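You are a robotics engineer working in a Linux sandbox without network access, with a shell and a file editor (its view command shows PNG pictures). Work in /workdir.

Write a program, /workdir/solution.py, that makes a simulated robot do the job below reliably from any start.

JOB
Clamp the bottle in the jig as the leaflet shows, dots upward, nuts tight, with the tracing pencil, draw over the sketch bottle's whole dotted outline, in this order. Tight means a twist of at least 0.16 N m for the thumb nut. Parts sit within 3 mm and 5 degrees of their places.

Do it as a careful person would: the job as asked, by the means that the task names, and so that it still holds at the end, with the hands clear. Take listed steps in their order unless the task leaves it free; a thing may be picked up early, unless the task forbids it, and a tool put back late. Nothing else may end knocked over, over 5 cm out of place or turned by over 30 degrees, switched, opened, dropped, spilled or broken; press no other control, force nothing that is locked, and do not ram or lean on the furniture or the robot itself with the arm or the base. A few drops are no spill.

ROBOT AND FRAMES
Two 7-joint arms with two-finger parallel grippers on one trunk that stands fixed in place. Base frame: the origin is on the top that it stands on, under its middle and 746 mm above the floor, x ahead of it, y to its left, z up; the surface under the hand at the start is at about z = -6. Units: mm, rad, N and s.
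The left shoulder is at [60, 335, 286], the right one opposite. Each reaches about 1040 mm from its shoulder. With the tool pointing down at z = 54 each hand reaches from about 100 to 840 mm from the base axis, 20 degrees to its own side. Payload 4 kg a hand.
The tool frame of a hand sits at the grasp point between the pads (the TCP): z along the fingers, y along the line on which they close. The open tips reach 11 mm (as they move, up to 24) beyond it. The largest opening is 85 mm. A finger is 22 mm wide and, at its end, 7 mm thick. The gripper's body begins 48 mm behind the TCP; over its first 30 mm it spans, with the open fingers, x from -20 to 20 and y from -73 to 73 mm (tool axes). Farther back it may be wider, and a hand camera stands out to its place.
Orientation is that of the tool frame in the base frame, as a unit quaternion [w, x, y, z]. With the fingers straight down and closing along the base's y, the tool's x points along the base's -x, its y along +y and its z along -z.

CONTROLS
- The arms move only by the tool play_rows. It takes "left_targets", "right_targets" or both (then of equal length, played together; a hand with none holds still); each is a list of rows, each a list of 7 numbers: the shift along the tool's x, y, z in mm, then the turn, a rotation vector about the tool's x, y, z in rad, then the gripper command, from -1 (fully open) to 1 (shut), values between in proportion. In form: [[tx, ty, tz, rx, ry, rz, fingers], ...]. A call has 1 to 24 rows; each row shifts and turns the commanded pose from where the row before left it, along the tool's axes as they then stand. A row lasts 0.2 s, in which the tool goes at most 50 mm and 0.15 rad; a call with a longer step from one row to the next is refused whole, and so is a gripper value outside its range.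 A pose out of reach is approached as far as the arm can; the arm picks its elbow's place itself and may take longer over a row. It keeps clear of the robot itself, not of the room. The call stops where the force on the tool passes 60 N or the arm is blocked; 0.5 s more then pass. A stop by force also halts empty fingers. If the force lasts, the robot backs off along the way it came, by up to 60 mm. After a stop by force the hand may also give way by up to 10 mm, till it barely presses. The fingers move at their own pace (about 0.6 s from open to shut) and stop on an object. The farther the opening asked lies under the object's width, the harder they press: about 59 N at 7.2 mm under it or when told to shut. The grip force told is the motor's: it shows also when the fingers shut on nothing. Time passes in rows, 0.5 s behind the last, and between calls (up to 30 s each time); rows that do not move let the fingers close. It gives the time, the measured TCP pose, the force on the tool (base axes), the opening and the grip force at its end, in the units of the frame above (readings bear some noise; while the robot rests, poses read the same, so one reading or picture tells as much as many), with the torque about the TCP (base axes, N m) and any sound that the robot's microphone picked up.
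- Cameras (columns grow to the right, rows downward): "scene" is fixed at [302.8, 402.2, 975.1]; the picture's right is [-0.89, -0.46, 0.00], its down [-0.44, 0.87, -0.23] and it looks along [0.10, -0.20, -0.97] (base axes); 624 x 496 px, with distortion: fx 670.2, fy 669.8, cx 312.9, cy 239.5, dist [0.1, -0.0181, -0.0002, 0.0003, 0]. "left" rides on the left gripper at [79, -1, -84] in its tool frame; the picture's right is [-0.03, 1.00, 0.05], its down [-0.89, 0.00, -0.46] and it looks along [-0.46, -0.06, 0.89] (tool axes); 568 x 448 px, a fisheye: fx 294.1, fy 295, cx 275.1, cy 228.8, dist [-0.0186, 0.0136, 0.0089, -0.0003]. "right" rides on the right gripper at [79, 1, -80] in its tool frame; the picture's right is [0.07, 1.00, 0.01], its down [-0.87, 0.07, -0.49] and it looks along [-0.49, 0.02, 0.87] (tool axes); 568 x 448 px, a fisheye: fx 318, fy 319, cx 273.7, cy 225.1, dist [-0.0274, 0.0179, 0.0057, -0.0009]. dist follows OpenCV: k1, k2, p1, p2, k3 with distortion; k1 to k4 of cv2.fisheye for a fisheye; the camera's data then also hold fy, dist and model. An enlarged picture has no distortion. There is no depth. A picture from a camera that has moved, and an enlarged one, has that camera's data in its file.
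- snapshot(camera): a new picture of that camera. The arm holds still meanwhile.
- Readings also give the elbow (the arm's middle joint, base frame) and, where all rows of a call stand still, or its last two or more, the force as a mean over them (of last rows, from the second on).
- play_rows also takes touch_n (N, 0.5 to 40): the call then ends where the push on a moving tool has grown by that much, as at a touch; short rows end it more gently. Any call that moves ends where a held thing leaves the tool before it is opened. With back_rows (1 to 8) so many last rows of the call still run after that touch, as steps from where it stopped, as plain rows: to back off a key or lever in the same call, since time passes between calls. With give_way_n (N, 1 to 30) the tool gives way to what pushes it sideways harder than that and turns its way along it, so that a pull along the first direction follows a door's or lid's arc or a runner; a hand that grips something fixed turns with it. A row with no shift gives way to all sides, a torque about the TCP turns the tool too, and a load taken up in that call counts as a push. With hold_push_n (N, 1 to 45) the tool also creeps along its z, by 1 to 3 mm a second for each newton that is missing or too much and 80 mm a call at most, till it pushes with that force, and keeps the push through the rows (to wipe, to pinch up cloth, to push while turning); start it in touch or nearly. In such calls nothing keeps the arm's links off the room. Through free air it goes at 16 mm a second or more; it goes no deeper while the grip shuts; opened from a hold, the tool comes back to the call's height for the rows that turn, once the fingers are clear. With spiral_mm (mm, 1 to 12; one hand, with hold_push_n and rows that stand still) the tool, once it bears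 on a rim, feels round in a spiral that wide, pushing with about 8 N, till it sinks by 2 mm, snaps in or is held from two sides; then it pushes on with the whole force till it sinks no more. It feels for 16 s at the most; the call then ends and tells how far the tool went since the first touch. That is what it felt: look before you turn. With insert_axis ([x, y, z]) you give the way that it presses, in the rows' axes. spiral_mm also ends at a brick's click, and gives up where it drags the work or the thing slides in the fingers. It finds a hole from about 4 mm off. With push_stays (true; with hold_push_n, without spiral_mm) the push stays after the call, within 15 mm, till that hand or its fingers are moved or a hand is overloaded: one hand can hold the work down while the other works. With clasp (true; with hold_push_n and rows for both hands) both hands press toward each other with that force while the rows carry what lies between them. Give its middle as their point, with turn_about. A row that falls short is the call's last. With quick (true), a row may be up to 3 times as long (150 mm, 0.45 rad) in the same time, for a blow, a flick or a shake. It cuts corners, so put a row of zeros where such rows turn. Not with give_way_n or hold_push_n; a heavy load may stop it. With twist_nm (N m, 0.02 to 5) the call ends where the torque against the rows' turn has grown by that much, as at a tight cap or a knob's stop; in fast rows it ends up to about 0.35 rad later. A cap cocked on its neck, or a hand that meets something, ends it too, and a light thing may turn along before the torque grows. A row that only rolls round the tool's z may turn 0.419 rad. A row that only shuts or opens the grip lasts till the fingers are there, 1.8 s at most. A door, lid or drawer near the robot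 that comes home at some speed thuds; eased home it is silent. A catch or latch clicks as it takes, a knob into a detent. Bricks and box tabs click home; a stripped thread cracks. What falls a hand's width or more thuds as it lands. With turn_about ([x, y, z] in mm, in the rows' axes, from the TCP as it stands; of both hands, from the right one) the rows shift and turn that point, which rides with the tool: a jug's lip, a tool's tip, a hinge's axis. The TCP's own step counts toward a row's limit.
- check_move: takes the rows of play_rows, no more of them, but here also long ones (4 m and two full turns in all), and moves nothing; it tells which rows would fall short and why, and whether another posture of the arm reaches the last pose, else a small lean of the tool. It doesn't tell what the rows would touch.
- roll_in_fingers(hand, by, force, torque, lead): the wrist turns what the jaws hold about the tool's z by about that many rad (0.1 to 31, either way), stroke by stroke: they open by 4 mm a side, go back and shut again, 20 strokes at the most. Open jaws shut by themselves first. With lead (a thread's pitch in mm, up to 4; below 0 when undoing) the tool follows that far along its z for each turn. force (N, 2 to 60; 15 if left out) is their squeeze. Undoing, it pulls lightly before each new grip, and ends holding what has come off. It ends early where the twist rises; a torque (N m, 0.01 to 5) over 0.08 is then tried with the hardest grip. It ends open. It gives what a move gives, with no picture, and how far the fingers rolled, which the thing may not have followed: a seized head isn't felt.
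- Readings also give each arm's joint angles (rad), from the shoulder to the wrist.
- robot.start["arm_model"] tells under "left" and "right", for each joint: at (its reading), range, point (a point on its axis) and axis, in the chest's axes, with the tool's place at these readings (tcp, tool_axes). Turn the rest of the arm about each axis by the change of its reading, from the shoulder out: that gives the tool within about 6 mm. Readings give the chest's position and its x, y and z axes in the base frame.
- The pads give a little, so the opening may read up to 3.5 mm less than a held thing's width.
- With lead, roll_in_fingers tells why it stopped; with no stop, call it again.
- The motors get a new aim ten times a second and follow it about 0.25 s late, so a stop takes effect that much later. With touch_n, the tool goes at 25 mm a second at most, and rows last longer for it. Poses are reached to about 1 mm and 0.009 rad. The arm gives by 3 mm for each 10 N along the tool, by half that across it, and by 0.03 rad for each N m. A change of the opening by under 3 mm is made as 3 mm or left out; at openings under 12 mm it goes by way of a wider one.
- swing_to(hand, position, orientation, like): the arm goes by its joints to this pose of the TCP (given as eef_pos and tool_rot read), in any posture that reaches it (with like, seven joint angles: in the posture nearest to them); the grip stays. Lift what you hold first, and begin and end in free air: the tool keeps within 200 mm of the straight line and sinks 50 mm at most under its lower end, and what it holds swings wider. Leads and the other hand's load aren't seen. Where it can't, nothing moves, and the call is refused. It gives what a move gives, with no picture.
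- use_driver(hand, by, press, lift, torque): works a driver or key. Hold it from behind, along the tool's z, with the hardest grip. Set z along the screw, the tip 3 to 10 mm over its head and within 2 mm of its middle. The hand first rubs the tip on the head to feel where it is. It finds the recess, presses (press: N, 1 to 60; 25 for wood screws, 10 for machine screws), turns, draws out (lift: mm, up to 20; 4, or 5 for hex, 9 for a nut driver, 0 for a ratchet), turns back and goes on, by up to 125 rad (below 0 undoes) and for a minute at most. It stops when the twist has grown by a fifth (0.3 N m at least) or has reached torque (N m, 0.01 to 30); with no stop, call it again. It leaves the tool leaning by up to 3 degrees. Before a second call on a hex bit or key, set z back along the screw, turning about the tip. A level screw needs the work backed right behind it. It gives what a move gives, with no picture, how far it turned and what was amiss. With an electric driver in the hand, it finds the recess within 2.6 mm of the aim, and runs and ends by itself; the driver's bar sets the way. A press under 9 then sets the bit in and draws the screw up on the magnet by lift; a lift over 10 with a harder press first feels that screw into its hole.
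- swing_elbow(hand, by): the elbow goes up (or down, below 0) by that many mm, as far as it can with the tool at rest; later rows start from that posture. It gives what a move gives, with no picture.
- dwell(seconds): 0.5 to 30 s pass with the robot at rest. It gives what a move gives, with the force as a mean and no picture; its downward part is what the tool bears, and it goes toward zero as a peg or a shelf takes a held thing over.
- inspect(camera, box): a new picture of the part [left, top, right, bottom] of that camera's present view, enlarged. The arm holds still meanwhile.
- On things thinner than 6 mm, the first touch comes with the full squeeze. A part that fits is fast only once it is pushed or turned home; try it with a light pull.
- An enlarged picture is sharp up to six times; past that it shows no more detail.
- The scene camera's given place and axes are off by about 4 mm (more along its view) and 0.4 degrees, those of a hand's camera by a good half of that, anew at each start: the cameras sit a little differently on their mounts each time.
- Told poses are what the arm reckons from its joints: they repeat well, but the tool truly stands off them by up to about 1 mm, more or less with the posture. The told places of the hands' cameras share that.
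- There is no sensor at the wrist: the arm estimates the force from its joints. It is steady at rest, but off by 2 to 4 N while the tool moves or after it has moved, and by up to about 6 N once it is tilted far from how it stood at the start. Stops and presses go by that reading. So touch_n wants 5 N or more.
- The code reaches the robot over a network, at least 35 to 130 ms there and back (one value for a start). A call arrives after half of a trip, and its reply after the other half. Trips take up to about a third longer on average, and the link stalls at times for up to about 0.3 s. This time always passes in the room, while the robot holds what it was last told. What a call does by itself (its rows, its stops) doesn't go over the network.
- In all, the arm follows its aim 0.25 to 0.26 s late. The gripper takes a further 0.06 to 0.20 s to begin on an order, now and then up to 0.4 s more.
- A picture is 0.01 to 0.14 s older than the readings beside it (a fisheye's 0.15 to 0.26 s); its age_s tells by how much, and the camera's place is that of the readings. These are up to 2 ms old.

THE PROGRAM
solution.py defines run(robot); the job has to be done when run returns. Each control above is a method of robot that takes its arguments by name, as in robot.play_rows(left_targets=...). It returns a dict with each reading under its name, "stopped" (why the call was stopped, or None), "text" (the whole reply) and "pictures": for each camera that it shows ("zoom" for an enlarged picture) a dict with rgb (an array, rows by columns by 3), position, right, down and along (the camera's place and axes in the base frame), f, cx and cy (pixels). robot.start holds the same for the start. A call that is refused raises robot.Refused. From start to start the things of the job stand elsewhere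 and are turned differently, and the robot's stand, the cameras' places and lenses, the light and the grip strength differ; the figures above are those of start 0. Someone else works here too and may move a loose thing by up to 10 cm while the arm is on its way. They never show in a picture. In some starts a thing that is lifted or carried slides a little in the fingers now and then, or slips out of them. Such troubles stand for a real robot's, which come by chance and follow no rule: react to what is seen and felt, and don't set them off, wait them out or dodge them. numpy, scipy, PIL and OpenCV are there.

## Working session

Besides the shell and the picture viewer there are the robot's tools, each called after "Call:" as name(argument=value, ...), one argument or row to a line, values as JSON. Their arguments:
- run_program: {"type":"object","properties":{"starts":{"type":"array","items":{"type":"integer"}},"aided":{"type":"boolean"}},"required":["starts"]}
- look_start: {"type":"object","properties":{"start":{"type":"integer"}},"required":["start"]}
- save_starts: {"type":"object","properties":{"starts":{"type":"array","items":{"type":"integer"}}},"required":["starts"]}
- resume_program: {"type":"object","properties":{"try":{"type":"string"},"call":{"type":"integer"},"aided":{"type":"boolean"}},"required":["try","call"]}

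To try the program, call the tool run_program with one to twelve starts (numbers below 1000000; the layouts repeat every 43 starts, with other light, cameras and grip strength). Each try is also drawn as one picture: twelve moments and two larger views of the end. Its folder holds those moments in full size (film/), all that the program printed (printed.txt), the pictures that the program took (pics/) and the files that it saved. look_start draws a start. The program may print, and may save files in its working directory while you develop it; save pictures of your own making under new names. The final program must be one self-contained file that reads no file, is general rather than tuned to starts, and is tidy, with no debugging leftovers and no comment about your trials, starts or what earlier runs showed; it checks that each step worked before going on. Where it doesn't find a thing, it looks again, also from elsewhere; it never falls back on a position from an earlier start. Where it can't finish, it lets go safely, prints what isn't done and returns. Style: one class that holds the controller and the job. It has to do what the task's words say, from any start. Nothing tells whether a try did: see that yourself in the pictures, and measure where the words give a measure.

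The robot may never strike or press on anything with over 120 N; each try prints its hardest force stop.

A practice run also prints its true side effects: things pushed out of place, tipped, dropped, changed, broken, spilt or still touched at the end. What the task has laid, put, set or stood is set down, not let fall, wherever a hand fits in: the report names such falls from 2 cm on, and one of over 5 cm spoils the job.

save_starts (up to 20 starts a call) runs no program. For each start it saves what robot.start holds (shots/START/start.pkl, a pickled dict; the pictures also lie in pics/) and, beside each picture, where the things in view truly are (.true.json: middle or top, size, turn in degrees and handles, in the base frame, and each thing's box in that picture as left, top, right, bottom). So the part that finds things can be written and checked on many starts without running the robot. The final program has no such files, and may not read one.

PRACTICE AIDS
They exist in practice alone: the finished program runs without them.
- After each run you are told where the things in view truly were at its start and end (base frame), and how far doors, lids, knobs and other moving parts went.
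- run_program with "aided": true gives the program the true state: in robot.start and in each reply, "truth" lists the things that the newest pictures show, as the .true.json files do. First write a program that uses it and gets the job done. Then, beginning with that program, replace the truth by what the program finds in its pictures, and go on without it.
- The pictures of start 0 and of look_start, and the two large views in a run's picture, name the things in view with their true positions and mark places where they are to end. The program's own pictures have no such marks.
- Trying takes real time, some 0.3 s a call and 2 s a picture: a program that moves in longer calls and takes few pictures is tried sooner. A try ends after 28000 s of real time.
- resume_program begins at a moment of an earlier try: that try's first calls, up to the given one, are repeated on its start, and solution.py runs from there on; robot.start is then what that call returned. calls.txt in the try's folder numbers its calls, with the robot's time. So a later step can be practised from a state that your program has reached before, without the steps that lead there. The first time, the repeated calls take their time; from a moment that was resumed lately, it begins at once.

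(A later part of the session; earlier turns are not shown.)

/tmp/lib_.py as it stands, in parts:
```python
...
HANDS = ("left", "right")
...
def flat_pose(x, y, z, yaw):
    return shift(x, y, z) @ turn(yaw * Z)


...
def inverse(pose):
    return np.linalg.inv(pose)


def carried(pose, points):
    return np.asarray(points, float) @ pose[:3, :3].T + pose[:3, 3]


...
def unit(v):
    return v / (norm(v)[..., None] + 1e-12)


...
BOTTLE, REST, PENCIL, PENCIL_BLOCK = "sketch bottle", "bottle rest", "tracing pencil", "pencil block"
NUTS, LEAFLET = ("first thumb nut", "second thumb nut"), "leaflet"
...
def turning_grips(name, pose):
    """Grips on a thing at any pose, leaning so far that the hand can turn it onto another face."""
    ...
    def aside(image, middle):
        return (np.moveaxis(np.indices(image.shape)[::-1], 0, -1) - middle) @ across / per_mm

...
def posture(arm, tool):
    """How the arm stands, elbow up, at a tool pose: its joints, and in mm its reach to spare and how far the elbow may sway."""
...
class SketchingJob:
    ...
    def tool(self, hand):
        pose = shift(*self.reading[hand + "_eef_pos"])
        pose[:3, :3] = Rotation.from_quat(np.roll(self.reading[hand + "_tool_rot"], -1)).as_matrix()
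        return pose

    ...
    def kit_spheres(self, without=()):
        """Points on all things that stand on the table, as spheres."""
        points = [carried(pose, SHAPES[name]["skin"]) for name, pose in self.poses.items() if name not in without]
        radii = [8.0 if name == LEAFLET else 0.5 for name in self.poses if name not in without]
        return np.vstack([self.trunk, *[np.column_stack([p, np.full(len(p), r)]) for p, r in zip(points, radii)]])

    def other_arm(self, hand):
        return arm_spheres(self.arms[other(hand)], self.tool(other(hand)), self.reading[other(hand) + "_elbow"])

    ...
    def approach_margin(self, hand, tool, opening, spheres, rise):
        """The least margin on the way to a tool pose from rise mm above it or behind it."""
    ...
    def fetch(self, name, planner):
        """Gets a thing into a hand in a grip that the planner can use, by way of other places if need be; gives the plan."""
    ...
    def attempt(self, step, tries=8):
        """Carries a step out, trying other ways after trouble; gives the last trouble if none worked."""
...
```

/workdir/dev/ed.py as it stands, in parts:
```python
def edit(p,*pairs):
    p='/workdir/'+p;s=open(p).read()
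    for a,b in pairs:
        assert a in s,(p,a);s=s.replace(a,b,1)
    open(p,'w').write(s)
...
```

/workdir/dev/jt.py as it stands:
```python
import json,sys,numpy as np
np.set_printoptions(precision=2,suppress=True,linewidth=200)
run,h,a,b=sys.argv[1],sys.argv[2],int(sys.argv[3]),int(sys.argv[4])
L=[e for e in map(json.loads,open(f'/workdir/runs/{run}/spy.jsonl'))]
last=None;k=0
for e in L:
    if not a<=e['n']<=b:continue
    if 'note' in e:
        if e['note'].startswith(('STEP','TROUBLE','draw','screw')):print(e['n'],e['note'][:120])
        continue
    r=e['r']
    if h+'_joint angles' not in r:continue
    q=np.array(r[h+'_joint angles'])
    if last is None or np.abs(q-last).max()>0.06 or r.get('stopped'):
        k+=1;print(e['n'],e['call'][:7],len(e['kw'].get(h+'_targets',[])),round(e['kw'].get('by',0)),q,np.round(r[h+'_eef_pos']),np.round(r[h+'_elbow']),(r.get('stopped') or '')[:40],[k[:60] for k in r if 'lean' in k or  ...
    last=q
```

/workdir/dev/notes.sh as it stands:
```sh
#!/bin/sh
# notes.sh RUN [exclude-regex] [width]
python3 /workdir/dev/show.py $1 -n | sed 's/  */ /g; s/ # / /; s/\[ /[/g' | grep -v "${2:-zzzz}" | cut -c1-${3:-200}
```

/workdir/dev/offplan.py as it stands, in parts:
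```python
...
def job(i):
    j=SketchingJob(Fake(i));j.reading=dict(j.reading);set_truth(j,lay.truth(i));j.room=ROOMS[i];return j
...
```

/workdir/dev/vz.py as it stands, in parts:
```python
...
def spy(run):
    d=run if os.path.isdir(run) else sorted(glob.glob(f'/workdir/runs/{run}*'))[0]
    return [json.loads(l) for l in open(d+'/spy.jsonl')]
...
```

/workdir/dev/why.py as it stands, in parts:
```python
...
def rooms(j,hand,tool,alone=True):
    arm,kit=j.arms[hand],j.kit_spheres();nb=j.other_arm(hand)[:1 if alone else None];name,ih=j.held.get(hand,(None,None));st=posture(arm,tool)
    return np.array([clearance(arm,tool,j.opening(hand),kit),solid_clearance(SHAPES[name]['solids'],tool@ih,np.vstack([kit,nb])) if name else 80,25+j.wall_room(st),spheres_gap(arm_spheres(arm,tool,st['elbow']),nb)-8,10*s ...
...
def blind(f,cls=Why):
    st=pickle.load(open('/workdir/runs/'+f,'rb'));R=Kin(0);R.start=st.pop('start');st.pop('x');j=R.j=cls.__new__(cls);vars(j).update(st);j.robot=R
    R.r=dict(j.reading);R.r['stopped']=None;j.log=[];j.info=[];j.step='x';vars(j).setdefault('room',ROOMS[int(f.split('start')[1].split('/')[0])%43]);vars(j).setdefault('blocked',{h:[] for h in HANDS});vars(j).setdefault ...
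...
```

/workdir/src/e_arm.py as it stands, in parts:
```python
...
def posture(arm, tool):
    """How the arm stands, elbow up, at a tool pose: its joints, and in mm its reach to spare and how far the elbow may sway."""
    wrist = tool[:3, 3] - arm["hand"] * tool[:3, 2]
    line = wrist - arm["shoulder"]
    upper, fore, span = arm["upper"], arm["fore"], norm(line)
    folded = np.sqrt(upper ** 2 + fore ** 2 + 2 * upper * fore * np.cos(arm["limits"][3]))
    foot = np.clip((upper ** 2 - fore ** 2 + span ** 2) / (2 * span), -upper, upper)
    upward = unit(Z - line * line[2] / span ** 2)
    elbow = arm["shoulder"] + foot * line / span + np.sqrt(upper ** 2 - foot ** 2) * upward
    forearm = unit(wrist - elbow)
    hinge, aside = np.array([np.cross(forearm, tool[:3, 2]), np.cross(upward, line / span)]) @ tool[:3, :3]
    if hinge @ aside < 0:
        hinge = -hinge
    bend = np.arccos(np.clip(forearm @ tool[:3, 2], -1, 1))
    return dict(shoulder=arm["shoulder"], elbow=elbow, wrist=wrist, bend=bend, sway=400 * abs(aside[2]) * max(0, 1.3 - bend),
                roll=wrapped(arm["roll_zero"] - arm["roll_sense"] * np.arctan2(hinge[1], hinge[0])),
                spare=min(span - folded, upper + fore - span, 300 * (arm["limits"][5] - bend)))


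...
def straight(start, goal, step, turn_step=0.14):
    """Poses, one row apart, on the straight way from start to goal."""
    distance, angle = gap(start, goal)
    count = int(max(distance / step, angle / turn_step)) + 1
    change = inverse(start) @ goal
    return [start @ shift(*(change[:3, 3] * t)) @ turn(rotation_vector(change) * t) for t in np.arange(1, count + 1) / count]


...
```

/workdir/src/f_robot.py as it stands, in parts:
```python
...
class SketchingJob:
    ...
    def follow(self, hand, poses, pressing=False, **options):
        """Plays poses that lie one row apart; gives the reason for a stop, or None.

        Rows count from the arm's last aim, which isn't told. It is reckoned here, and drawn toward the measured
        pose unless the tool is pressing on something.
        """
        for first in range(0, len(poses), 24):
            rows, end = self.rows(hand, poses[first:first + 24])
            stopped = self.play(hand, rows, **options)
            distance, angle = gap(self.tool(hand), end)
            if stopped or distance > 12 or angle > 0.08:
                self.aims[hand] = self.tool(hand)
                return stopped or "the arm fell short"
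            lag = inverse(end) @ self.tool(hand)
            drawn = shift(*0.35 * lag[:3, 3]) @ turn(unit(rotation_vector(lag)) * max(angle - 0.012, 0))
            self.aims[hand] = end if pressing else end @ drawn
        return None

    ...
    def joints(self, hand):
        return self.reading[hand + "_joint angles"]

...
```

Call:
run_program(
  starts=[129,141,134,158,132,140,168,131,137,173,160,171],
  aided=true,
)

```text
start 129: the program ran to its end; ended at 193 s after 175 calls; force stops 0; side effects: none; picture: runs/044_start129/film.png
truly, at the start (base frame, mm): jig base middle [343.0, 252.0, 44.0], turned 52.0 degrees; belly chock middle [421.0, 430.0, 9.0], turned 34.0 degrees; neck chock middle [383.0, 109.0, 14.0], turned -15.0 degrees; sketch bottle middle [118.0, 115.0, 33.0], turned -134.0 degrees; clamp bar middle [466.0, 514.0, 6.0], turned -33.0 degrees; thumb nut middle [518.0, 288.0, 1.0], turned -144.0 degrees; thumb nut middle [612.0, 292.0, 1.0], turned 29.0 degrees; tracing pencil middle [235.0, -17.0, 62.0], turned -27.0 degrees; sketching leaflet middle [561.0, -5.0, 130.0], turned -146.0 degrees; pencil block middle [235.0, -17.0, 17.0], turned -134.0 degrees; bottle rest middle [124.0, 108.0, 11.0], turned 136.0 degrees
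truly, at the end (base frame, mm): jig base middle [343.0, 252.0, 44.0], turned 52.0 degrees; belly chock middle [421.0, 430.0, 9.0], turned 34.0 degrees; neck chock middle [383.0, 109.0, 14.0], turned -15.0 degrees; sketch bottle middle [118.0, 115.0, 33.0], turned -134.0 degrees; clamp bar middle [466.0, 514.0, 6.0], turned -33.0 degrees; thumb nut middle [304.0, 58.0, 1.0], turned -173.0 degrees; thumb nut middle [612.0, 292.0, 1.0], turned 29.0 degrees; tracing pencil middle [235.0, -17.0, 62.0], turned -27.0 degrees; pencil block middle [235.0, -17.0, 17.0], turned -134.0 degrees; bottle rest middle [124.0, 108.0, 11.0], turned 136.0 degrees; sketching leaflet middle [561.0, -5.0, 130.0], turned -146.0 degrees
first thumb nut ED None

start 141: the program ran to its end; ended at 211 s after 181 calls; force stops 0; side effects: none; picture: runs/044_start141/film.png
truly, at the start (base frame, mm): jig base middle [321.0, 285.0, 41.0], turned 9.0 degrees; belly chock middle [455.0, 411.0, 6.0], turned 120.0 degrees; neck chock middle [193.0, 156.0, 11.0], turned -154.0 degrees; sketch bottle middle [250.0, -52.0, 30.0], turned -130.0 degrees; clamp bar middle [738.0, 369.0, 3.0], turned 4.0 degrees; thumb nut middle [548.0, 171.0, -2.0], turned -56.0 degrees; thumb nut middle [474.0, 157.0, -2.0], turned 163.0 degrees; tracing pencil middle [384.0, 98.0, 59.0], turned 151.0 degrees; pencil block middle [384.0, 98.0, 14.0], turned -159.0 degrees; bottle rest middle [257.0, -58.0, 8.0], turned 140.0 degrees; sketching leaflet middle [624.0, 12.0, 120.0], turned -131.0 degrees
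truly, at the end (base frame, mm): jig base middle [321.0, 285.0, 41.0], turned 9.0 degrees; belly chock middle [455.0, 411.0, 6.0], turned 120.0 degrees; neck chock middle [193.0, 156.0, 11.0], turned -154.0 degrees; sketch bottle middle [250.0, -52.0, 30.0], turned -130.0 degrees; clamp bar middle [738.0, 369.0, 3.0], turned 4.0 degrees; thumb nut middle [356.0, -5.0, -2.0], turned -56.0 degrees; thumb nut middle [474.0, 157.0, -2.0], turned 163.0 degrees; tracing pencil middle [384.0, 98.0, 59.0], turned 151.0 degrees; pencil block middle [384.0, 98.0, 14.0], turned -159.0 degrees; bottle rest middle [257.0, -58.0, 8.0], turned 140.0 degrees; sketching leaflet middle [624.0, 12.0, 120.0], turned -131.0 degrees; art brush middle [154.0, -430.0, 111.0], turned -175.0 degrees; art brush middle [183.0, -445.0, 109.0], turned -98.0 degrees; art brush middle [172.0, -449.0, 111.0], turned -96.0 degrees; art brush middle [157.0, -441.0, 111.0], turned -143.0 degrees; acrylic tub middle [332.0, -388.0, 29.0], turned 179.0 degrees
first thumb nut ED None

start 134: the program ran to its end; ended at 528 s after 443 calls; force stops 0; side effects: none; picture: runs/044_start134/film.png
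truly, at the start (base frame, mm): jig base middle [314.0, -186.0, 48.0], turned 8.0 degrees; belly chock middle [385.0, 115.0, 13.0], turned 172.0 degrees; neck chock middle [289.0, 101.0, 18.0], turned -173.0 degrees; sketch bottle middle [389.0, -445.0, 37.0], turned -71.0 degrees; clamp bar middle [179.0, -359.0, 10.0], turned -38.0 degrees; thumb nut middle [319.0, -59.0, 5.0], turned -13.0 degrees; thumb nut middle [394.0, 20.0, 5.0], turned 176.0 degrees; tracing pencil middle [397.0, -304.0, 66.0], turned 167.0 degrees; art brush middle [628.0, -778.0, 119.0], turned -24.0 degrees; art brush middle [605.0, -802.0, 121.0], turned -102.0 degrees; bottle rest middle [398.0, -441.0, 15.0], turned -161.0 degrees; art brush middle [629.0, -790.0, 121.0], turned -22.0 degrees; art brush middle [617.0, -802.0, 121.0], turned -70.0 degrees; sketching leaflet middle [592.0, -53.0, 126.0], turned -98.0 degrees; sketching brush holder middle [609.0, -782.0, 71.0], turned -119.0 degrees; pencil block middle [397.0, -304.0, 21.0], turned -114.0 degrees
truly, at the end (base frame, mm): jig base middle [314.0, -186.0, 48.0], turned 8.0 degrees; belly chock middle [385.0, 115.0, 13.0], turned 172.0 degrees; neck chock middle [289.0, 101.0, 18.0], turned -173.0 degrees; sketch bottle middle [389.0, -445.0, 37.0], turned -71.0 degrees; clamp bar middle [179.0, -359.0, 10.0], turned -38.0 degrees; thumb nut middle [319.0, -59.0, 5.0], turned -13.0 degrees; thumb nut middle [391.0, -8.0, 5.0], turned 31.0 degrees; tracing pencil middle [397.0, -304.0, 66.0], turned 167.0 degrees; sketching leaflet middle [592.0, -53.0, 126.0], turned -98.0 degrees; pencil block middle [397.0, -304.0, 21.0], turned -114.0 degrees; bottle rest middle [398.0, -441.0, 15.0], turned -161.0 degrees
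second thumb nut ED None

start 158: the program ran to its end; ended at 347 s after 270 calls; force stops 0; side effects: none; picture: runs/044_start158/film.png
truly, at the start (base frame, mm): jig base middle [335.0, 8.0, 44.0], turned 96.0 degrees; belly chock middle [483.0, -70.0, 9.0], turned 144.0 degrees; neck chock middle [97.0, -211.0, 14.0], turned 115.0 degrees; sketch bottle middle [778.0, -113.0, 33.0], turned 12.0 degrees; clamp bar middle [392.0, -244.0, 6.0], turned 62.0 degrees; thumb nut middle [481.0, 73.0, 1.0], turned 157.0 degrees; thumb nut middle [154.0, -27.0, 1.0], turned 92.0 degrees; tracing pencil middle [609.0, -37.0, 62.0], turned 51.0 degrees; sketching leaflet middle [472.0, 283.0, 136.0], turned 7.0 degrees; pencil block middle [609.0, -37.0, 17.0], turned 10.0 degrees; acrylic tub middle [850.0, 374.0, 29.0], turned 14.0 degrees; bottle rest middle [777.0, -103.0, 11.0], turned -78.0 degrees
truly, at the end (base frame, mm): jig base middle [335.0, 8.0, 44.0], turned 96.0 degrees; belly chock middle [458.0, -136.0, 9.0], turned 144.0 degrees; neck chock middle [97.0, -211.0, 14.0], turned 115.0 degrees; sketch bottle middle [778.0, -113.0, 33.0], turned 12.0 degrees; clamp bar middle [392.0, -244.0, 6.0], turned 62.0 degrees; thumb nut middle [481.0, 73.0, 1.0], turned 157.0 degrees; thumb nut middle [583.0, 92.0, 1.0], turned -64.0 degrees; tracing pencil middle [609.0, -37.0, 62.0], turned 51.0 degrees; pencil block middle [609.0, -37.0, 17.0], turned 10.0 degrees; sketching leaflet middle [472.0, 283.0, 136.0], turned 7.0 degrees
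second thumb nut E there is no clear way for the right hand

start 132: the program ran to its end; ended at 394 s after 339 calls; force stops 0; side effects: none; picture: runs/044_start132/film.png
truly, at the start (base frame, mm): jig base middle [269.0, -247.0, 41.0], turned -90.0 degrees; belly chock middle [102.0, -77.0, 6.0], turned 156.0 degrees; neck chock middle [370.0, -473.0, 11.0], turned -169.0 degrees; sketch bottle middle [164.0, -559.0, 30.0], turned -121.0 degrees; clamp bar middle [386.0, -263.0, 3.0], turned -50.0 degrees; thumb nut middle [389.0, -126.0, -2.0], turned 123.0 degrees; thumb nut middle [319.0, 101.0, -2.0], turned -146.0 degrees; tracing pencil middle [234.0, -416.0, 59.0], turned 27.0 degrees; sketching leaflet middle [578.0, -173.0, 119.0], turned -77.0 degrees; acrylic tub middle [683.0, -684.0, 31.0], turned -78.0 degrees; art brush middle [593.0, -825.0, 119.0], turned -44.0 degrees; art brush middle [562.0, -841.0, 121.0], turned -121.0 degrees; art brush middle [591.0, -837.0, 120.0], turned -37.0 degrees; art brush middle [574.0, -845.0, 120.0], turned -89.0 degrees; sketching brush holder middle [573.0, -823.0, 68.0], turned -138.0 degrees; pencil block middle [234.0, -416.0, 14.0], turned -100.0 degrees
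truly, at the end (base frame, mm): jig base middle [269.0, -247.0, 41.0], turned -90.0 degrees; belly chock middle [102.0, -77.0, 6.0], turned 156.0 degrees; neck chock middle [370.0, -473.0, 11.0], turned -169.0 degrees; sketch bottle middle [164.0, -559.0, 30.0], turned -121.0 degrees; clamp bar middle [327.0, -24.0, 3.0], turned 91.0 degrees; thumb nut middle [389.0, -126.0, -2.0], turned 123.0 degrees; thumb nut middle [319.0, 101.0, -2.0], turned -146.0 degrees; tracing pencil middle [234.0, -416.0, 59.0], turned 27.0 degrees; sketching leaflet middle [578.0, -173.0, 119.0], turned -77.0 degrees; pencil block middle [234.0, -416.0, 14.0], turned -100.0 degrees
clamp bar ES None

start 140: the program ran to its end; ended at 299 s after 239 calls; force stops 0; side effects: none; picture: runs/044_start140/film.png
truly, at the start (base frame, mm): jig base middle [298.0, -322.0, 47.0], turned -177.0 degrees; belly chock middle [367.0, -96.0, 12.0], turned -124.0 degrees; neck chock middle [230.0, -102.0, 17.0], turned -45.0 degrees; sketch bottle middle [483.0, -491.0, 36.0], turned -10.0 degrees; clamp bar middle [616.0, -551.0, 9.0], turned -44.0 degrees; thumb nut middle [394.0, -173.0, 4.0], turned -39.0 degrees; thumb nut middle [210.0, 13.0, 4.0], turned 112.0 degrees; tracing pencil middle [531.0, -248.0, 65.0], turned -109.0 degrees; sketching leaflet middle [547.0, -54.0, 133.0], turned -42.0 degrees; bottle rest middle [485.0, -482.0, 14.0], turned -100.0 degrees; pencil block middle [531.0, -248.0, 20.0], turned -69.0 degrees
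truly, at the end (base frame, mm): jig base middle [298.0, -322.0, 47.0], turned -177.0 degrees; belly chock middle [253.0, -325.0, 32.0], turned 3.0 degrees; neck chock middle [230.0, -102.0, 17.0], turned -45.0 degrees; sketch bottle middle [483.0, -491.0, 36.0], turned -10.0 degrees; clamp bar middle [616.0, -551.0, 9.0], turned -44.0 degrees; thumb nut middle [394.0, -173.0, 4.0], turned -39.0 degrees; thumb nut middle [210.0, 13.0, 4.0], turned 112.0 degrees; tracing pencil middle [531.0, -248.0, 65.0], turned -109.0 degrees; bottle rest middle [485.0, -482.0, 14.0], turned -100.0 degrees; pencil block middle [531.0, -248.0, 20.0], turned -69.0 degrees; sketching leaflet middle [547.0, -54.0, 133.0], turned -42.0 degrees
belly chock ED None

start 168: the program ran to its end; ended at 341 s after 280 calls; force stops 0; side effects: none; picture: runs/044_start168/film.png
truly, at the start (base frame, mm): jig base middle [320.0, -197.0, 48.0], turned 71.0 degrees; belly chock middle [420.0, -375.0, 13.0], turned 56.0 degrees; neck chock middle [161.0, -119.0, 18.0], turned 116.0 degrees; sketch bottle middle [544.0, -447.0, 37.0], turned -28.0 degrees; clamp bar middle [150.0, 19.0, 10.0], turned 71.0 degrees; thumb nut middle [116.0, -60.0, 5.0], turned 109.0 degrees; thumb nut middle [260.0, -58.0, 5.0], turned 171.0 degrees; tracing pencil middle [503.0, -259.0, 66.0], turned -48.0 degrees; sketching leaflet middle [548.0, 13.0, 138.0], turned -56.0 degrees; bottle rest middle [548.0, -439.0, 15.0], turned -118.0 degrees; pencil block middle [503.0, -259.0, 21.0], turned -36.0 degrees
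truly, at the end (base frame, mm): jig base middle [320.0, -197.0, 48.0], turned 71.0 degrees; belly chock middle [420.0, -375.0, 13.0], turned 56.0 degrees; neck chock middle [434.0, -629.0, 44.0], turned -180.0 degrees; sketch bottle middle [544.0, -447.0, 37.0], turned -28.0 degrees; clamp bar middle [150.0, 19.0, 10.0], turned 71.0 degrees; thumb nut middle [116.0, -60.0, 5.0], turned 109.0 degrees; thumb nut middle [260.0, -58.0, 5.0], turned 171.0 degrees; tracing pencil middle [503.0, -259.0, 66.0], turned -48.0 degrees; bottle rest middle [548.0, -439.0, 15.0], turned -118.0 degrees
neck chock ES the right hand was stopped on its way

start 131: the program ran to its end; ended at 206 s after 180 calls; force stops 0; side effects: none; picture: runs/044_start131/film.png
truly, at the start (base frame, mm): jig base middle [181.0, -77.0, 44.0], turned 112.0 degrees; belly chock middle [300.0, 180.0, 9.0], turned -136.0 degrees; neck chock middle [95.0, 203.0, 14.0], turned 164.0 degrees; sketch bottle middle [246.0, -376.0, 33.0], turned -76.0 degrees; clamp bar middle [201.0, -287.0, 6.0], turned 68.0 degrees; thumb nut middle [373.0, -10.0, 1.0], turned -155.0 degrees; thumb nut middle [467.0, 212.0, 1.0], turned -130.0 degrees; tracing pencil middle [385.0, -206.0, 62.0], turned -172.0 degrees; pencil block middle [385.0, -206.0, 17.0], turned -62.0 degrees; sketching leaflet middle [559.0, -27.0, 119.0], turned -101.0 degrees; art brush middle [672.0, -610.0, 122.0], turned 28.0 degrees; bottle rest middle [255.0, -374.0, 11.0], turned -166.0 degrees; art brush middle [684.0, -617.0, 124.0], turned 31.0 degrees; art brush middle [685.0, -635.0, 124.0], turned -17.0 degrees; art brush middle [678.0, -645.0, 124.0], turned -49.0 degrees; acrylic tub middle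 [786.0, -452.0, 31.0], turned -125.0 degrees
truly, at the end (base frame, mm): jig base middle [181.0, -77.0, 44.0], turned 112.0 degrees; belly chock middle [300.0, 180.0, 9.0], turned -136.0 degrees; neck chock middle [95.0, 203.0, 14.0], turned 164.0 degrees; sketch bottle middle [246.0, -376.0, 33.0], turned -76.0 degrees; clamp bar middle [201.0, -287.0, 6.0], turned 68.0 degrees; thumb nut middle [373.0, -10.0, 1.0], turned -155.0 degrees; thumb nut middle [467.0, 212.0, 1.0], turned -130.0 degrees; tracing pencil middle [385.0, -207.0, 62.0], turned -173.0 degrees; pencil block middle [385.0, -206.0, 17.0], turned -62.0 degrees; sketching leaflet middle [559.0, -27.0, 119.0], turned -101.0 degrees; bottle rest middle [255.0, -374.0, 11.0], turned -166.0 degrees
tracing pencil E None

start 137: the program ran to its end; ended at 175 s after 144 calls; force stops 0; side effects: none; picture: runs/044_start137/film.png
truly, at the start (base frame, mm): jig base middle [379.0, -269.0, 48.0], turned -133.0 degrees; belly chock middle [225.0, -205.0, 13.0], turned -78.0 degrees; neck chock middle [392.0, -477.0, 18.0], turned -49.0 degrees; sketch bottle middle [504.0, -538.0, 36.0], turned -22.0 degrees; clamp bar middle [168.0, -77.0, 10.0], turned 95.0 degrees; thumb nut middle [260.0, -106.0, 5.0], turned -91.0 degrees; thumb nut middle [300.0, 138.0, 5.0], turned -96.0 degrees; tracing pencil middle [507.0, -354.0, 66.0], turned -38.0 degrees; sketching leaflet middle [575.0, -5.0, 137.0], turned -43.0 degrees; bottle rest middle [507.0, -529.0, 15.0], turned -112.0 degrees; pencil block middle [507.0, -354.0, 21.0], turned -62.0 degrees
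truly, at the end (base frame, mm): jig base middle [379.0, -269.0, 48.0], turned -133.0 degrees; belly chock middle [225.0, -205.0, 13.0], turned -78.0 degrees; neck chock middle [392.0, -477.0, 18.0], turned -49.0 degrees; sketch bottle middle [504.0, -538.0, 36.0], turned -22.0 degrees; clamp bar middle [168.0, -77.0, 10.0], turned 95.0 degrees; thumb nut middle [260.0, -106.0, 5.0], turned -91.0 degrees; thumb nut middle [300.0, 138.0, 5.0], turned -96.0 degrees; tracing pencil middle [683.0, -395.0, 6.0], turned -45.0 degrees; art brush middle [967.0, -508.0, 118.0], turned -92.0 degrees; art brush middle [985.0, -480.0, 116.0], turned -15.0 degrees; art brush middle [978.0, -505.0, 117.0], turned -59.0 degrees; art brush middle [988.0, -492.0, 117.0], turned -13.0 degrees; pencil block middle [507.0, -354.0, 21.0], turned -62.0 degrees; sketching brush holder middle [968.0, -488.0, 69.0], turned -110.0 degrees; acrylic tub middle [954.0, -255.0, 33.0], turned -85.0 degrees; bottle rest middle [507.0, -529.0, 15.0], turned -112.0 degrees
tracing pencil E the pencil doesn't go into its block

start 173: the program ran to its end; ended at 580 s after 513 calls; force stops 0; side effects: none; picture: runs/044_start173/film.png
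truly, at the start (base frame, mm): jig base middle [183.0, -44.0, 42.0], turned 78.0 degrees; belly chock middle [195.0, 206.0, 7.0], turned -83.0 degrees; neck chock middle [414.0, -167.0, 12.0], turned 27.0 degrees; sketch bottle middle [291.0, -334.0, 31.0], turned -116.0 degrees; clamp bar middle [52.0, 176.0, 4.0], turned -47.0 degrees; thumb nut middle [363.0, -59.0, -1.0], turned 143.0 degrees; thumb nut middle [369.0, -7.0, -1.0], turned -79.0 degrees; tracing pencil middle [330.0, -190.0, 60.0], turned -140.0 degrees; sketching leaflet middle [554.0, 110.0, 120.0], turned -93.0 degrees; art brush middle [698.0, -574.0, 117.0], turned 22.0 degrees; art brush middle [708.0, -582.0, 119.0], turned 25.0 degrees; bottle rest middle [299.0, -338.0, 9.0], turned 154.0 degrees; art brush middle [708.0, -600.0, 119.0], turned -22.0 degrees; art brush middle [700.0, -609.0, 119.0], turned -55.0 degrees; pencil block middle [330.0, -190.0, 15.0], turned -94.0 degrees; acrylic tub middle [748.0, -382.0, 27.0], turned -95.0 degrees
truly, at the end (base frame, mm): jig base middle [184.0, -44.0, 42.0], turned 78.0 degrees; belly chock middle [193.0, -1.0, 27.0], turned 78.0 degrees; neck chock middle [170.0, -107.0, 32.0], turned 78.0 degrees; sketch bottle middle [184.0, -43.0, 52.0], turned 168.0 degrees; clamp bar middle [52.0, 176.0, 4.0], turned -47.0 degrees; thumb nut middle [363.0, -59.0, -1.0], turned 143.0 degrees; thumb nut middle [369.0, -7.0, -1.0], turned -79.0 degrees; tracing pencil middle [330.0, -190.0, 60.0], turned -140.0 degrees; pencil block middle [330.0, -190.0, 15.0], turned -94.0 degrees; sketching leaflet middle [554.0, 110.0, 120.0], turned -93.0 degrees; bottle rest middle [299.0, -338.0, 9.0], turned 154.0 degrees
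sketch bottle U None

start 160: the program ran to its end; ended at 420 s after 369 calls; force stops 0; side effects: none; picture: runs/044_start160/film.png
truly, at the start (base frame, mm): jig base middle [172.0, 151.0, 40.0], turned -86.0 degrees; belly chock middle [266.0, 300.0, 5.0], turned -7.0 degrees; neck chock middle [336.0, 38.0, 10.0], turned -30.0 degrees; sketch bottle middle [126.0, -187.0, 29.0], turned -73.0 degrees; clamp bar middle [52.0, 159.0, 2.0], turned 146.0 degrees; thumb nut middle [286.0, 384.0, -3.0], turned 128.0 degrees; thumb nut middle [317.0, 152.0, -3.0], turned 59.0 degrees; tracing pencil middle [152.0, -48.0, 58.0], turned -12.0 degrees; sketching leaflet middle [502.0, 133.0, 115.0], turned -91.0 degrees; acrylic tub middle [656.0, -260.0, 27.0], turned -165.0 degrees; pencil block middle [152.0, -48.0, 13.0], turned -104.0 degrees; art brush middle [512.0, -433.0, 117.0], turned -20.0 degrees; art brush middle [514.0, -447.0, 119.0], turned -17.0 degrees; bottle rest middle [135.0, -184.0, 7.0], turned -163.0 degrees; art brush middle [502.0, -460.0, 119.0], turned -64.0 degrees; art brush middle [490.0, -461.0, 119.0], turned -97.0 degrees
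truly, at the end (base frame, mm): jig base middle [172.0, 150.0, 40.0], turned -86.0 degrees; belly chock middle [175.0, 106.0, 25.0], turned -85.0 degrees; neck chock middle [167.0, 215.0, 30.0], turned -86.0 degrees; sketch bottle middle [172.0, 150.0, 50.0], turned 4.0 degrees; clamp bar middle [52.0, 159.0, 2.0], turned 146.0 degrees; thumb nut middle [286.0, 384.0, -3.0], turned 128.0 degrees; thumb nut middle [317.0, 152.0, -3.0], turned 59.0 degrees; tracing pencil middle [152.0, -48.0, 58.0], turned -12.0 degrees; pencil block middle [152.0, -48.0, 13.0], turned -104.0 degrees; bottle rest middle [135.0, -185.0, 7.0], turned -163.0 degrees; sketching leaflet middle [502.0, 133.0, 115.0], turned -91.0 degrees
sketch bottle  None

start 171: the program ran to its end; ended at 393 s after 345 calls; force stops 0; side effects: none; picture: runs/044_start171/film.png
truly, at the start (base frame, mm): jig base middle [215.0, -168.0, 43.0], turned -82.0 degrees; belly chock middle [361.0, -166.0, 8.0], turned -154.0 degrees; neck chock middle [38.0, -194.0, 13.0], turned 13.0 degrees; sketch bottle middle [134.0, -451.0, 31.0], turned -109.0 degrees; clamp bar middle [245.0, 153.0, 5.0], turned 104.0 degrees; thumb nut middle [340.0, -9.0, 0.0], turned -101.0 degrees; thumb nut middle [376.0, 60.0, 0.0], turned -9.0 degrees; tracing pencil middle [292.0, -371.0, 61.0], turned 153.0 degrees; sketching leaflet middle [561.0, -150.0, 131.0], turned -78.0 degrees; pencil block middle [292.0, -371.0, 16.0], turned -111.0 degrees; art brush middle [622.0, -801.0, 125.0], turned -150.0 degrees; acrylic tub middle [736.0, -519.0, 31.0], turned -149.0 degrees; art brush middle [630.0, -811.0, 125.0], turned -118.0 degrees; art brush middle [658.0, -803.0, 123.0], turned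 -74.0 degrees; art brush middle [649.0, -812.0, 125.0], turned -70.0 degrees; acrylic tub middle [720.0, -654.0, 31.0], turned -56.0 degrees
truly, at the end (base frame, mm): jig base middle [215.0, -168.0, 43.0], turned -82.0 degrees; belly chock middle [221.0, -212.0, 28.0], turned -81.0 degrees; neck chock middle [205.0, -104.0, 33.0], turned -82.0 degrees; sketch bottle middle [215.0, -169.0, 52.0], turned 9.0 degrees; clamp bar middle [245.0, 153.0, 5.0], turned 104.0 degrees; thumb nut middle [340.0, -9.0, 0.0], turned -101.0 degrees; thumb nut middle [376.0, 60.0, 0.0], turned -9.0 degrees; tracing pencil middle [292.0, -371.0, 61.0], turned 153.0 degrees; pencil block middle [292.0, -371.0, 16.0], turned -111.0 degrees; sketching leaflet middle [561.0, -150.0, 131.0], turned -78.0 degrees; bottle rest middle [143.0, -453.0, 10.0], turned 161.0 degrees
sketch bottle  None
```

```bash
cd /workdir/dev; for s in 129 141 134 158 132 140 168 131 137 173 160 171; do echo "== $s $(grep -c leant ../runs/044_start$s/spy.jsonl): $(./notes.sh 044_start$s | grep -E "TROUBLE|shift|relay|^[0-9]+ lay|STEP|bottle [0-9]+ " | sed 's/\[.*//; s/\(\.[0-9]\)[0-9]*/\1/; s/first thumb nut\|second thumb nut\|belly chock\|neck chock\|clamp bar\|tracing pencil//; s/  / /g; s/STEP //' | tr '\n' '|' | cut -c1-520)"; done; grep -c . /tmp/kin0.txt /tmp/kin2.txt; grep -hE "FAIL|\[[a-z]|Error" /tmp/kin0.txt /tmp/kin2.txt | cut -c1-250
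```

```text
== 129 0: 75 lay E 68|75 lay 17.3|106 lay D 113|106 lay 17.1|119 TROUBLE moved|120 lay -inf|120 TROUBLE no lay|122 recover 136|
== 141 0: 73 lay E 63|73 lay 17.3|101 TROUBLE the fingers missed the |103 lay 15.7|134 TROUBLE moved|135 lay D 150|135 lay -inf|135 TROUBLE no lay|136 lay -inf|136 TROUBLE no lay|138 recover 160|
== 134 0: 86 lay E 94|86 lay 20.7|151 lay D 170|151 lay 12.7|239 recover 270|254 relay 20.2 |316 relay -7.2 |355 TROUBLE the right hand was stopped on its way|356 relay -11.1 |
== 158 0: 109 lay E 130|109 lay -2.8|167 recover 207|191 relay 18.3 |264 TROUBLE there is no clear way for the right hand|266 TROUBLE there is no clear way for the right hand|268 TROUBLE there is no clear way for the right hand|
== 132 0: 75 lay E 70|75 lay 8.0|117 lay S 123|117 lay 7.5|173 recover 193|182 relay 20.7 |235 relay 13.5 |
== 140 0: 114 lay E 141|114 lay 20.7|170 lay D 216|170 lay -inf|170 TROUBLE no lay|172 lay -inf|172 TROUBLE no lay|174 recover 224|
== 168 0: 64 lay E 61|64 lay 20.7|114 lay S 129|114 lay 21.9|178 recover 203|199 relay 20.7 |251 relay 19.4 |263 TROUBLE the right hand was stopped on its way|264 relay -10.5 |272 TROUBLE row 1 steps farther than a row can; nothing moved|273 relay -40.5 |278 TROUBLE the right hand was stopped on its way|
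== 131 0: 52 lay E 44|52 lay 4.1|119 recover 130|
== 137 0: 90 lay E 94|90 lay 17.4|121 recover 141|140 TROUBLE the pencil doesn't go into its block|141 TROUBLE the pencil doesn't go into its block|142 TROUBLE the pencil doesn't go into its block|
== 173 0: 123 lay U 134|123 lay sketch bottle 24.0|181 recover 202|449 bottle 44 0.2 -3.9|480 bottle 44 0.4 18.1|512 bottle 44 -0.3 -0.2|
== 160 0: 107 recover 103|312 bottle 44 -0.0 -0.0|347 bottle 44 0.7 22.3|368 bottle 44 -0.0 0.0|
== 171 0: 66 recover 63|274 bottle 44 -0.2 -0.9|323 bottle 44 -0.3 22.0|344 bottle 44 -0.4 1.5|
/tmp/kin0.txt:30
15/0 sim 935 cpu 69 r-17/5/P r-23/5/P r-3 PAST true 20 worst -2 shift jig base 127 [tightsecond thumb nut: urn the second thumb nut]grep: /tmp/kin2.txt: No such file or directory
grep: /tmp/kin2.txt: No such file or directory
```

```bash
cd /workdir/dev; ./notes.sh 044_start168 "  try\| try" 150 | sed -n '/STEP recover/,$p' | cut -c1-140; python3 jt.py 044_start168 right 250 280 | cut -c1-190
```

```text
178 STEP recover 203
187 sight jig base 0.87 [0.15 -0.26 -0.12] [-0. -0. 0.02]
189 sight jig base 0.87 [-0.01 -0.06 0.01] [-0. -0. -0.]
190 sight neck chock 0.08 [-11.21 8.92 0.6 ] [0.27 -0.46 -3.4 ]
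195 look right [696.61 -404.28 -1.95] pics/225_right.png
199 identify neck chock 0.77
199 plan neck chock -inf None None
199 relay neck chock 20.79999999999647 [-0. -1. 0. 435.07 -608.57 51.05]
211 sight neck chock 0.99 [-0.77 -0.92 -0.56] [0. -0.1 -0. ]
213 sight neck chock 0.99 [0.05 0.02 -0.01] [0. -0. -0.]
247 in hand neck chock [0.18, 0.96] [0.89 -0.27 5.83] [0.03 -8.28 0.15]
251 plan neck chock -inf None None
251 relay neck chock 19.40865649146148 [0. 0. 1. 719.81 -407.38 5.05]
263 TROUBLE the right hand was stopped on its way
264 plan neck chock -inf None None
264 relay neck chock -10.591343508538522 [0. 0. 1. 719.81 -407.38 5.05]
272 play_r r {'refused': 'row 1 steps farther than a row can; nothing moved'}
272 TROUBLE row 1 steps farther than a row can; nothing moved
273 plan neck chock -inf None None
273 relay neck chock -40.59134350853853 [0. 0. 1. 719.81 -407.38 5.05]
278 TROUBLE the right hand was stopped on its way
279 DONE the right hand was stopped on its way 340
280 saved end.pkl
250 play_ro 3 0 [-1.44  1.07 -0.17  2.26  1.23 -1.    0.24] [ 418. -629.   44.] [ 103. -696.  489.]  []
251 play_ro 3 0 [-1.45  0.96 -0.19  2.29  1.26 -0.98  0.16] [ 417. -629.   78.] [  96. -673.  527.]  []
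253 play_ro 7 0 [-1.26  0.46 -0.03  2.06  1.86 -0.92 -1.19] [ 423. -652.  218.] [ 111. -509.  663.]  []
254 play_ro 7 0 [-0.8   0.65  0.48  1.55  2.29 -1.34 -2.5 ] [ 425. -676.  195.] [ 235. -517.  620.]  []
256 play_ro 2 0 [-0.76  0.72  0.53  1.37  2.37 -1.52 -2.82] [ 426. -678.  201.] [ 260. -528.  599.]  []
257 swing_e 0 52 [-0.87  0.7   0.33  1.36  2.47 -1.45 -2.9 ] [ 426. -679.  202.] [ 231. -541.  607.]  ['right hand out of reach, approached as far as the arm can']
258 play_ro 2 0 [-0.64  0.85  0.78  1.17  2.3  -1.79 -3.06] [ 428. -680.  215.] [ 311. -528.  560.]  []
260 play_ro 2 0 [-0.53  1.01  1.2   1.09  2.06 -2.05 -3.06] [ 428. -678.  224.] [ 366. -519.  504.]  ['right hand out of reach, approached as far as the arm can']
262 play_ro 4 0 [-0.5   0.86  1.09  1.48  2.03 -1.71 -2.46] [ 424. -678.  198.] [ 337. -493.  557.]  []
263 swing_e 0 104 [-0.84  0.67  0.4   1.46  2.38 -1.38 -2.7 ] [ 425. -679.  198.] [ 231. -530.  614.]  ['right hand out of reach, approached as far as the arm can']
263 TROUBLE the right hand was stopped on its way
266 play_ro 2 0 [-0.81  0.72  0.43  1.39  2.41 -1.45 -2.84] [ 425. -679.  190.] [ 248. -536.  601.]  []
267 swing_e 0 48 [-0.9   0.7   0.27  1.38  2.5  -1.4  -2.9 ] [ 425. -680.  190.] [ 226. -548.  606.]  ['right hand out of reach, approached as far as the arm can']
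268 play_ro 2 0 [-0.7   0.85  0.62  1.23  2.36 -1.66 -3.06] [ 428. -680.  180.] [ 299. -541.  561.]  []
270 play_ro 2 0 [-0.51  1.12  1.25  1.1   2.   -2.05 -3.06] [ 430. -678.  177.] [ 388. -525.  464.]  ['right hand out of reach, approached as far as the arm can']
272 TROUBLE row 1 steps farther than a row can; nothing moved
278 TROUBLE the right hand was stopped on its way
```

```bash
cd /workdir/dev; export OMP_NUM_THREADS=1; cat > q5.py <<'E'
from offplan import *
import json,glob
j=job(0);print(j.arms['left']['limits'])
for r in sorted(glob.glob('../runs/'+sys.argv[1]+'_*')):
    step='';ev={}
    for l in open(r+'/spy.jsonl'):
        d=json.loads(l)
        if d.get('note','').startswith('STEP'):step=d['note'][5:9]+d['note'].split()[-2][:5]
        for h in HANDS:
            q=d.get('r',{}).get(h+'_joint angles')
            if q and abs(q[4])>1.6:
                j.reading=d['r'];T=j.tool(h);s=posture(j.arms[h],T);a=unit(np.cross(Z,s['wrist']-s['shoulder']));L=a@T[:3,2];B=np.cross(unit(s['wrist']-s['elbow']),T[:3,2])@a
                ev.setdefault((h[0],step),[]).append((abs(q[4]),d['n'],q[5],q[6],B,L))
    for k,e in ev.items():print(r[8:11],r[-3:],*k,'n %d-%d'%(e[0][1],e[-1][1]),'q5 %.1f n%d q6 %.1f q7 %.1f B %.2f L %.2f'%max(e),'| entry B %.2f L %.2f'%e[0][4:])
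E
python3 q5.py '04[0-4]'
```

```text
[3.05 2.2  3.05 2.53 3.05 2.04 3.05]
040 320 l tighnut n 552-740 q5 2.1 n731 q6 0.3 q7 2.4 B -0.16 L -0.26 | entry B -0.08 L -0.26
043 398 l tighnut n 1026-1028 q5 1.8 n1026 q6 -0.1 q7 -0.4 B 0.01 L -0.36 | entry B 0.01 L -0.36
043 398 l tracoutli n 1029-1701 q5 1.7 n1102 q6 -0.2 q7 -0.4 B 0.01 L -0.35 | entry B 0.01 L -0.35
043 398 l puttback n 1702-1718 q5 1.7 n1718 q6 -0.2 q7 -0.3 B 0.01 L -0.36 | entry B 0.01 L -0.36
043 398 l checbottl n 1720-1777 q5 3.0 n1730 q6 -1.8 q7 -2.9 B 0.97 L 0.00 | entry B 0.12 L -0.35
044 131 l recorecov n 156-180 q5 2.1 n172 q6 0.8 q7 2.9 B -0.35 L -0.65 | entry B -0.06 L -0.57
044 134 r lay D n 155-239 q5 3.0 n162 q6 -1.1 q7 -2.2 B 0.88 L 0.00 | entry B 0.13 L 0.63
044 134 l lay D n 198-239 q5 2.1 n236 q6 1.5 q7 3.1 B -0.48 L -0.74 | entry B -0.14 L -0.69
044 134 l recorecov n 240-298 q5 2.1 n292 q6 1.5 q7 3.0 B -0.48 L -0.72 | entry B -0.23 L -0.74
044 134 r recorecov n 240-443 q5 3.0 n263 q6 -1.5 q7 -3.0 B 1.00 L -0.01 | entry B 0.88 L -0.00
044 137 r lay E n 115-121 q5 1.8 n118 q6 0.7 q7 -2.8 B -0.21 L -0.71 | entry B -0.18 L -0.73
044 158 r recorecov n 228-245 q5 1.7 n232 q6 0.7 q7 -2.7 B -0.16 L -0.71 | entry B -0.13 L -0.71
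044 168 r recorecov n 253-280 q5 2.5 n267 q6 -1.4 q7 -2.9 B 0.85 L 0.46 | entry B 0.22 L 0.77
```

```bash
cd /workdir/dev; export OMP_NUM_THREADS=1; pkill -f "kin.py 2"; pkill -f "kin.py 0 >"; grep -c . /tmp/kin0.txt; cp /tmp/kin0.txt /tmp/kin0_a.txt; pkill -f kin.py; python3 - <<'E'
from ed import *
edit('src/e_arm.py',('''    if hinge @ aside < 0:
        hinge = -hinge
''','''    ahead, askew = hinge @ aside, abs(aside[2])
    if ahead < 0 and askew < 0.32:
        hinge = -hinge
'''),('sway=400 * abs(aside[2]) * max','sway=400 * askew * max'),
('''300 * (arm["limits"][5] - bend)))''','''300 * (arm["limits"][5] - bend),
                          200 * max(ahead - 0.1, abs(askew - 0.32) - 0.12)))'''),
('''    """How the arm stands, elbow up, at a tool pose: its joints, and in mm its reach to spare and how far the elbow may sway."""''',
'''    """How the arm stands, elbow up, at a tool pose: its joints, and in mm its reach to spare and how far the elbow may sway.

    The wrist bends backward only with the tool near the arm's plane; far from that the forearm turns round instead.
    In between it may do either, so there is no reach to spare there.
    """'''))
edit('src/f_robot.py',('''        for first in range(0, len(poses), 24):
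            rows, end = self.rows(hand, poses[first:first + 24])
''','''        for first in range(0, len(poses), 22):
            rows, end = self.rows(hand, straight(self.aims[hand], poses[first], 49, 0.149) + poses[first + 1:first + 22])
'''))
E
grep -n "self.follow(" ../src/*.py | cut -c1-150; python3 - <<'E'
from why import *
j=blind('044_start158/end.pkl');n=NUTS[1];print(j.poses[n][:3,2:].T,carried(inverse(j.room),j.poses[n][:3,3]),j.joints('right'));j.spoilt=[]
print(j.rooms('right',j.aims['right'],j.kit_spheres(),j.other_arm('right')),posture(j.arms['right'],j.aims['right'])['roll'])
print(j.attempt(lambda:j.fetch(n,partial(j.plan_seat,n)),1),j.log)
j=blind('044_start137/end.pkl');n=PENCIL;P=j.poses[n];print(P[:3,2:].T,j.table);j.spoilt=[]
K=j.kit_spheres([n])
for c,g,w in turning_grips(n,P):
    T=P@g
    if abs(T[2,2])<.9:print(T[:3,2],T[2,0].round(1),[round(j.approach_margin(h,T,w+9,K,45)) for h in HANDS],[round(max(j.approach_margin(h,j.poses[PENCIL_BLOCK]@flat_pose(0,0,12,y)@g,w+10,j.kit_spheres([n,PENCIL_BLOCK]),45) for y in np.arange(32)*np.pi/16)) for h in HANDS])
E
./s.sh 044_start141 94 101 | cut -c1-120;./notes.sh 044_start141 " try" 130 | sed -n '/STEP lay E/,/STEP lay D/p' | grep -v "sight"; ./notes.sh 044_start129 " try" 130 | sed -n '/STEP lay E/,/TROUBLE/p' | grep "in hand";./notes.sh 044_start134 " try" 130 | grep "in hand"
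```

```text
43
../src/f_robot.py:80:        return self.follow(hand, straight(self.aims[hand], goal, step, turn_step), **options)
../src/g_plan.py:125:            stopped = self.follow(hand, piece)
[[ -0.     0.01   1.  ]
 [584.13  92.23  -0.46]] [ 139.6  -179.25    5.54] [-0.988, 0.113, -0.199, 1.962, 0.021, 1.07, -0.023]
[  42.33  227.12  622.95  230.85 1553.09  606.41] 0.022266332976676573
NOWAY right both start [  42.   80.  623.  231. 1553. 1516.] goal [  42.   80.  187.  -53.  469. 1198.] [583.93  92.78 117.08] 0.0s
NOWAY right both start [  42.   80.  623.  231. 1553. 1516.] goal [  42.   80.  187.  -53.  469. 1198.] [583.93  92.78 117.08] 0.0s
there is no clear way for the right hand ['[xx: r way for the right hand]']
[[  -0.65    0.73    0.22]
 [ 718.85 -436.95   -5.92]] -2.153205200679232
[-0.38  0.42 -0.83] 0.6 [-1, -1] [-1, -1]
[ 0.38 -0.42 -0.83] -0.6 [-1, -1] [30, 30]
[-0.48  0.53 -0.7 ] 0.7 [-1, -1] [-1, -1]
[ 0.48 -0.53 -0.7 ] -0.7 [-1, -1] [30, 30]
[-0.55  0.61 -0.57] 0.8 [-1, -1] [-1, -1]
[ 0.55 -0.61 -0.57] -0.8 [-1, -1] [27, 30]
[ 0.38 -0.42 -0.83] 0.6 [-1, -1] [30, 30]
[-0.38  0.42 -0.83] -0.6 [-1, -1] [-1, -1]
[ 0.48 -0.53 -0.7 ] 0.7 [-1, -1] [30, 30]
[-0.48  0.53 -0.7 ] -0.7 [-1, -1] [-1, -1]
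[ 0.55 -0.61 -0.57] 0.8 [-1, -1] [17, 30]
[-0.55  0.61 -0.57] -0.8 [-1, -1] [-1, -1]
94 r touch_n=10 t94.9 [541.2,170.3,19.2] F[-1.7,-0.2,1.1] o44.0/0
95 r t95.6 [541.1,170.4,19.7] F[-1.7,0.0,1.2] o44.0/0
96 dwell r 0.5 t96.7 [541.1,170.4,19.5] F[-1.8,-0.1,1.2] o44.0/0
97 r t98.3 [541.1,170.4,19.5] F[-1.8,-0.1,1.2] o0.0/64
98 dwell r 0.5 t99.3 [541.1,170.4,19.5] F[-1.8,-0.2,1.2] o0.0/64
99 r t100.5 [541.1,170.4,19.5] F[-1.7,-0.2,1.2] o44.4/0
100 r t101.6 [540.6,170.6,44.0] F[-2.2,-1.5,-0.7] o44.4/0
101 r t102.8 [541.1,170.3,79.3] F[-0.5,-0.3,-0.6] o44.4/0
101 TROUBLE the fingers missed the first thumb nut
73 STEP lay E 63
73 lay first thumb nut 17.3530752211498
101 TROUBLE the fingers missed the first thumb nut
103 lay first thumb nut 15.75731005706465
133 look left [528.85 167.27 -9.4 ] pics/156_left.png
134 identify first thumb nut 0.78
134 TROUBLE moved
135 STEP lay D 150
102 in hand first thumb nut [0.9, 0.9] [-0.5 -0.03 0.02] [0.05 -0.16 -0.04]
147 in hand second thumb nut [0.93, 0.92] [-0.62 -0.05 -0.03] [0.05 0.16 -0.03]
234 in hand second thumb nut [0.22, 0.27] [-0.37 -0.01 -0.3 ] [0. 1.27 -0.01]
312 in hand second thumb nut [0.9, 0.84] [-0.67 -0.1 0.01] [0.04 0.15 0.05]
410 in hand second thumb nut [0.95, 0.97] [-1.1 -0.01 0.02] [-0.02 -0.5 0.02]
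438 in hand second thumb nut [0.51, 0.98] [-3.01 0.27 6.56] [0. 0.77 -0. ]
```

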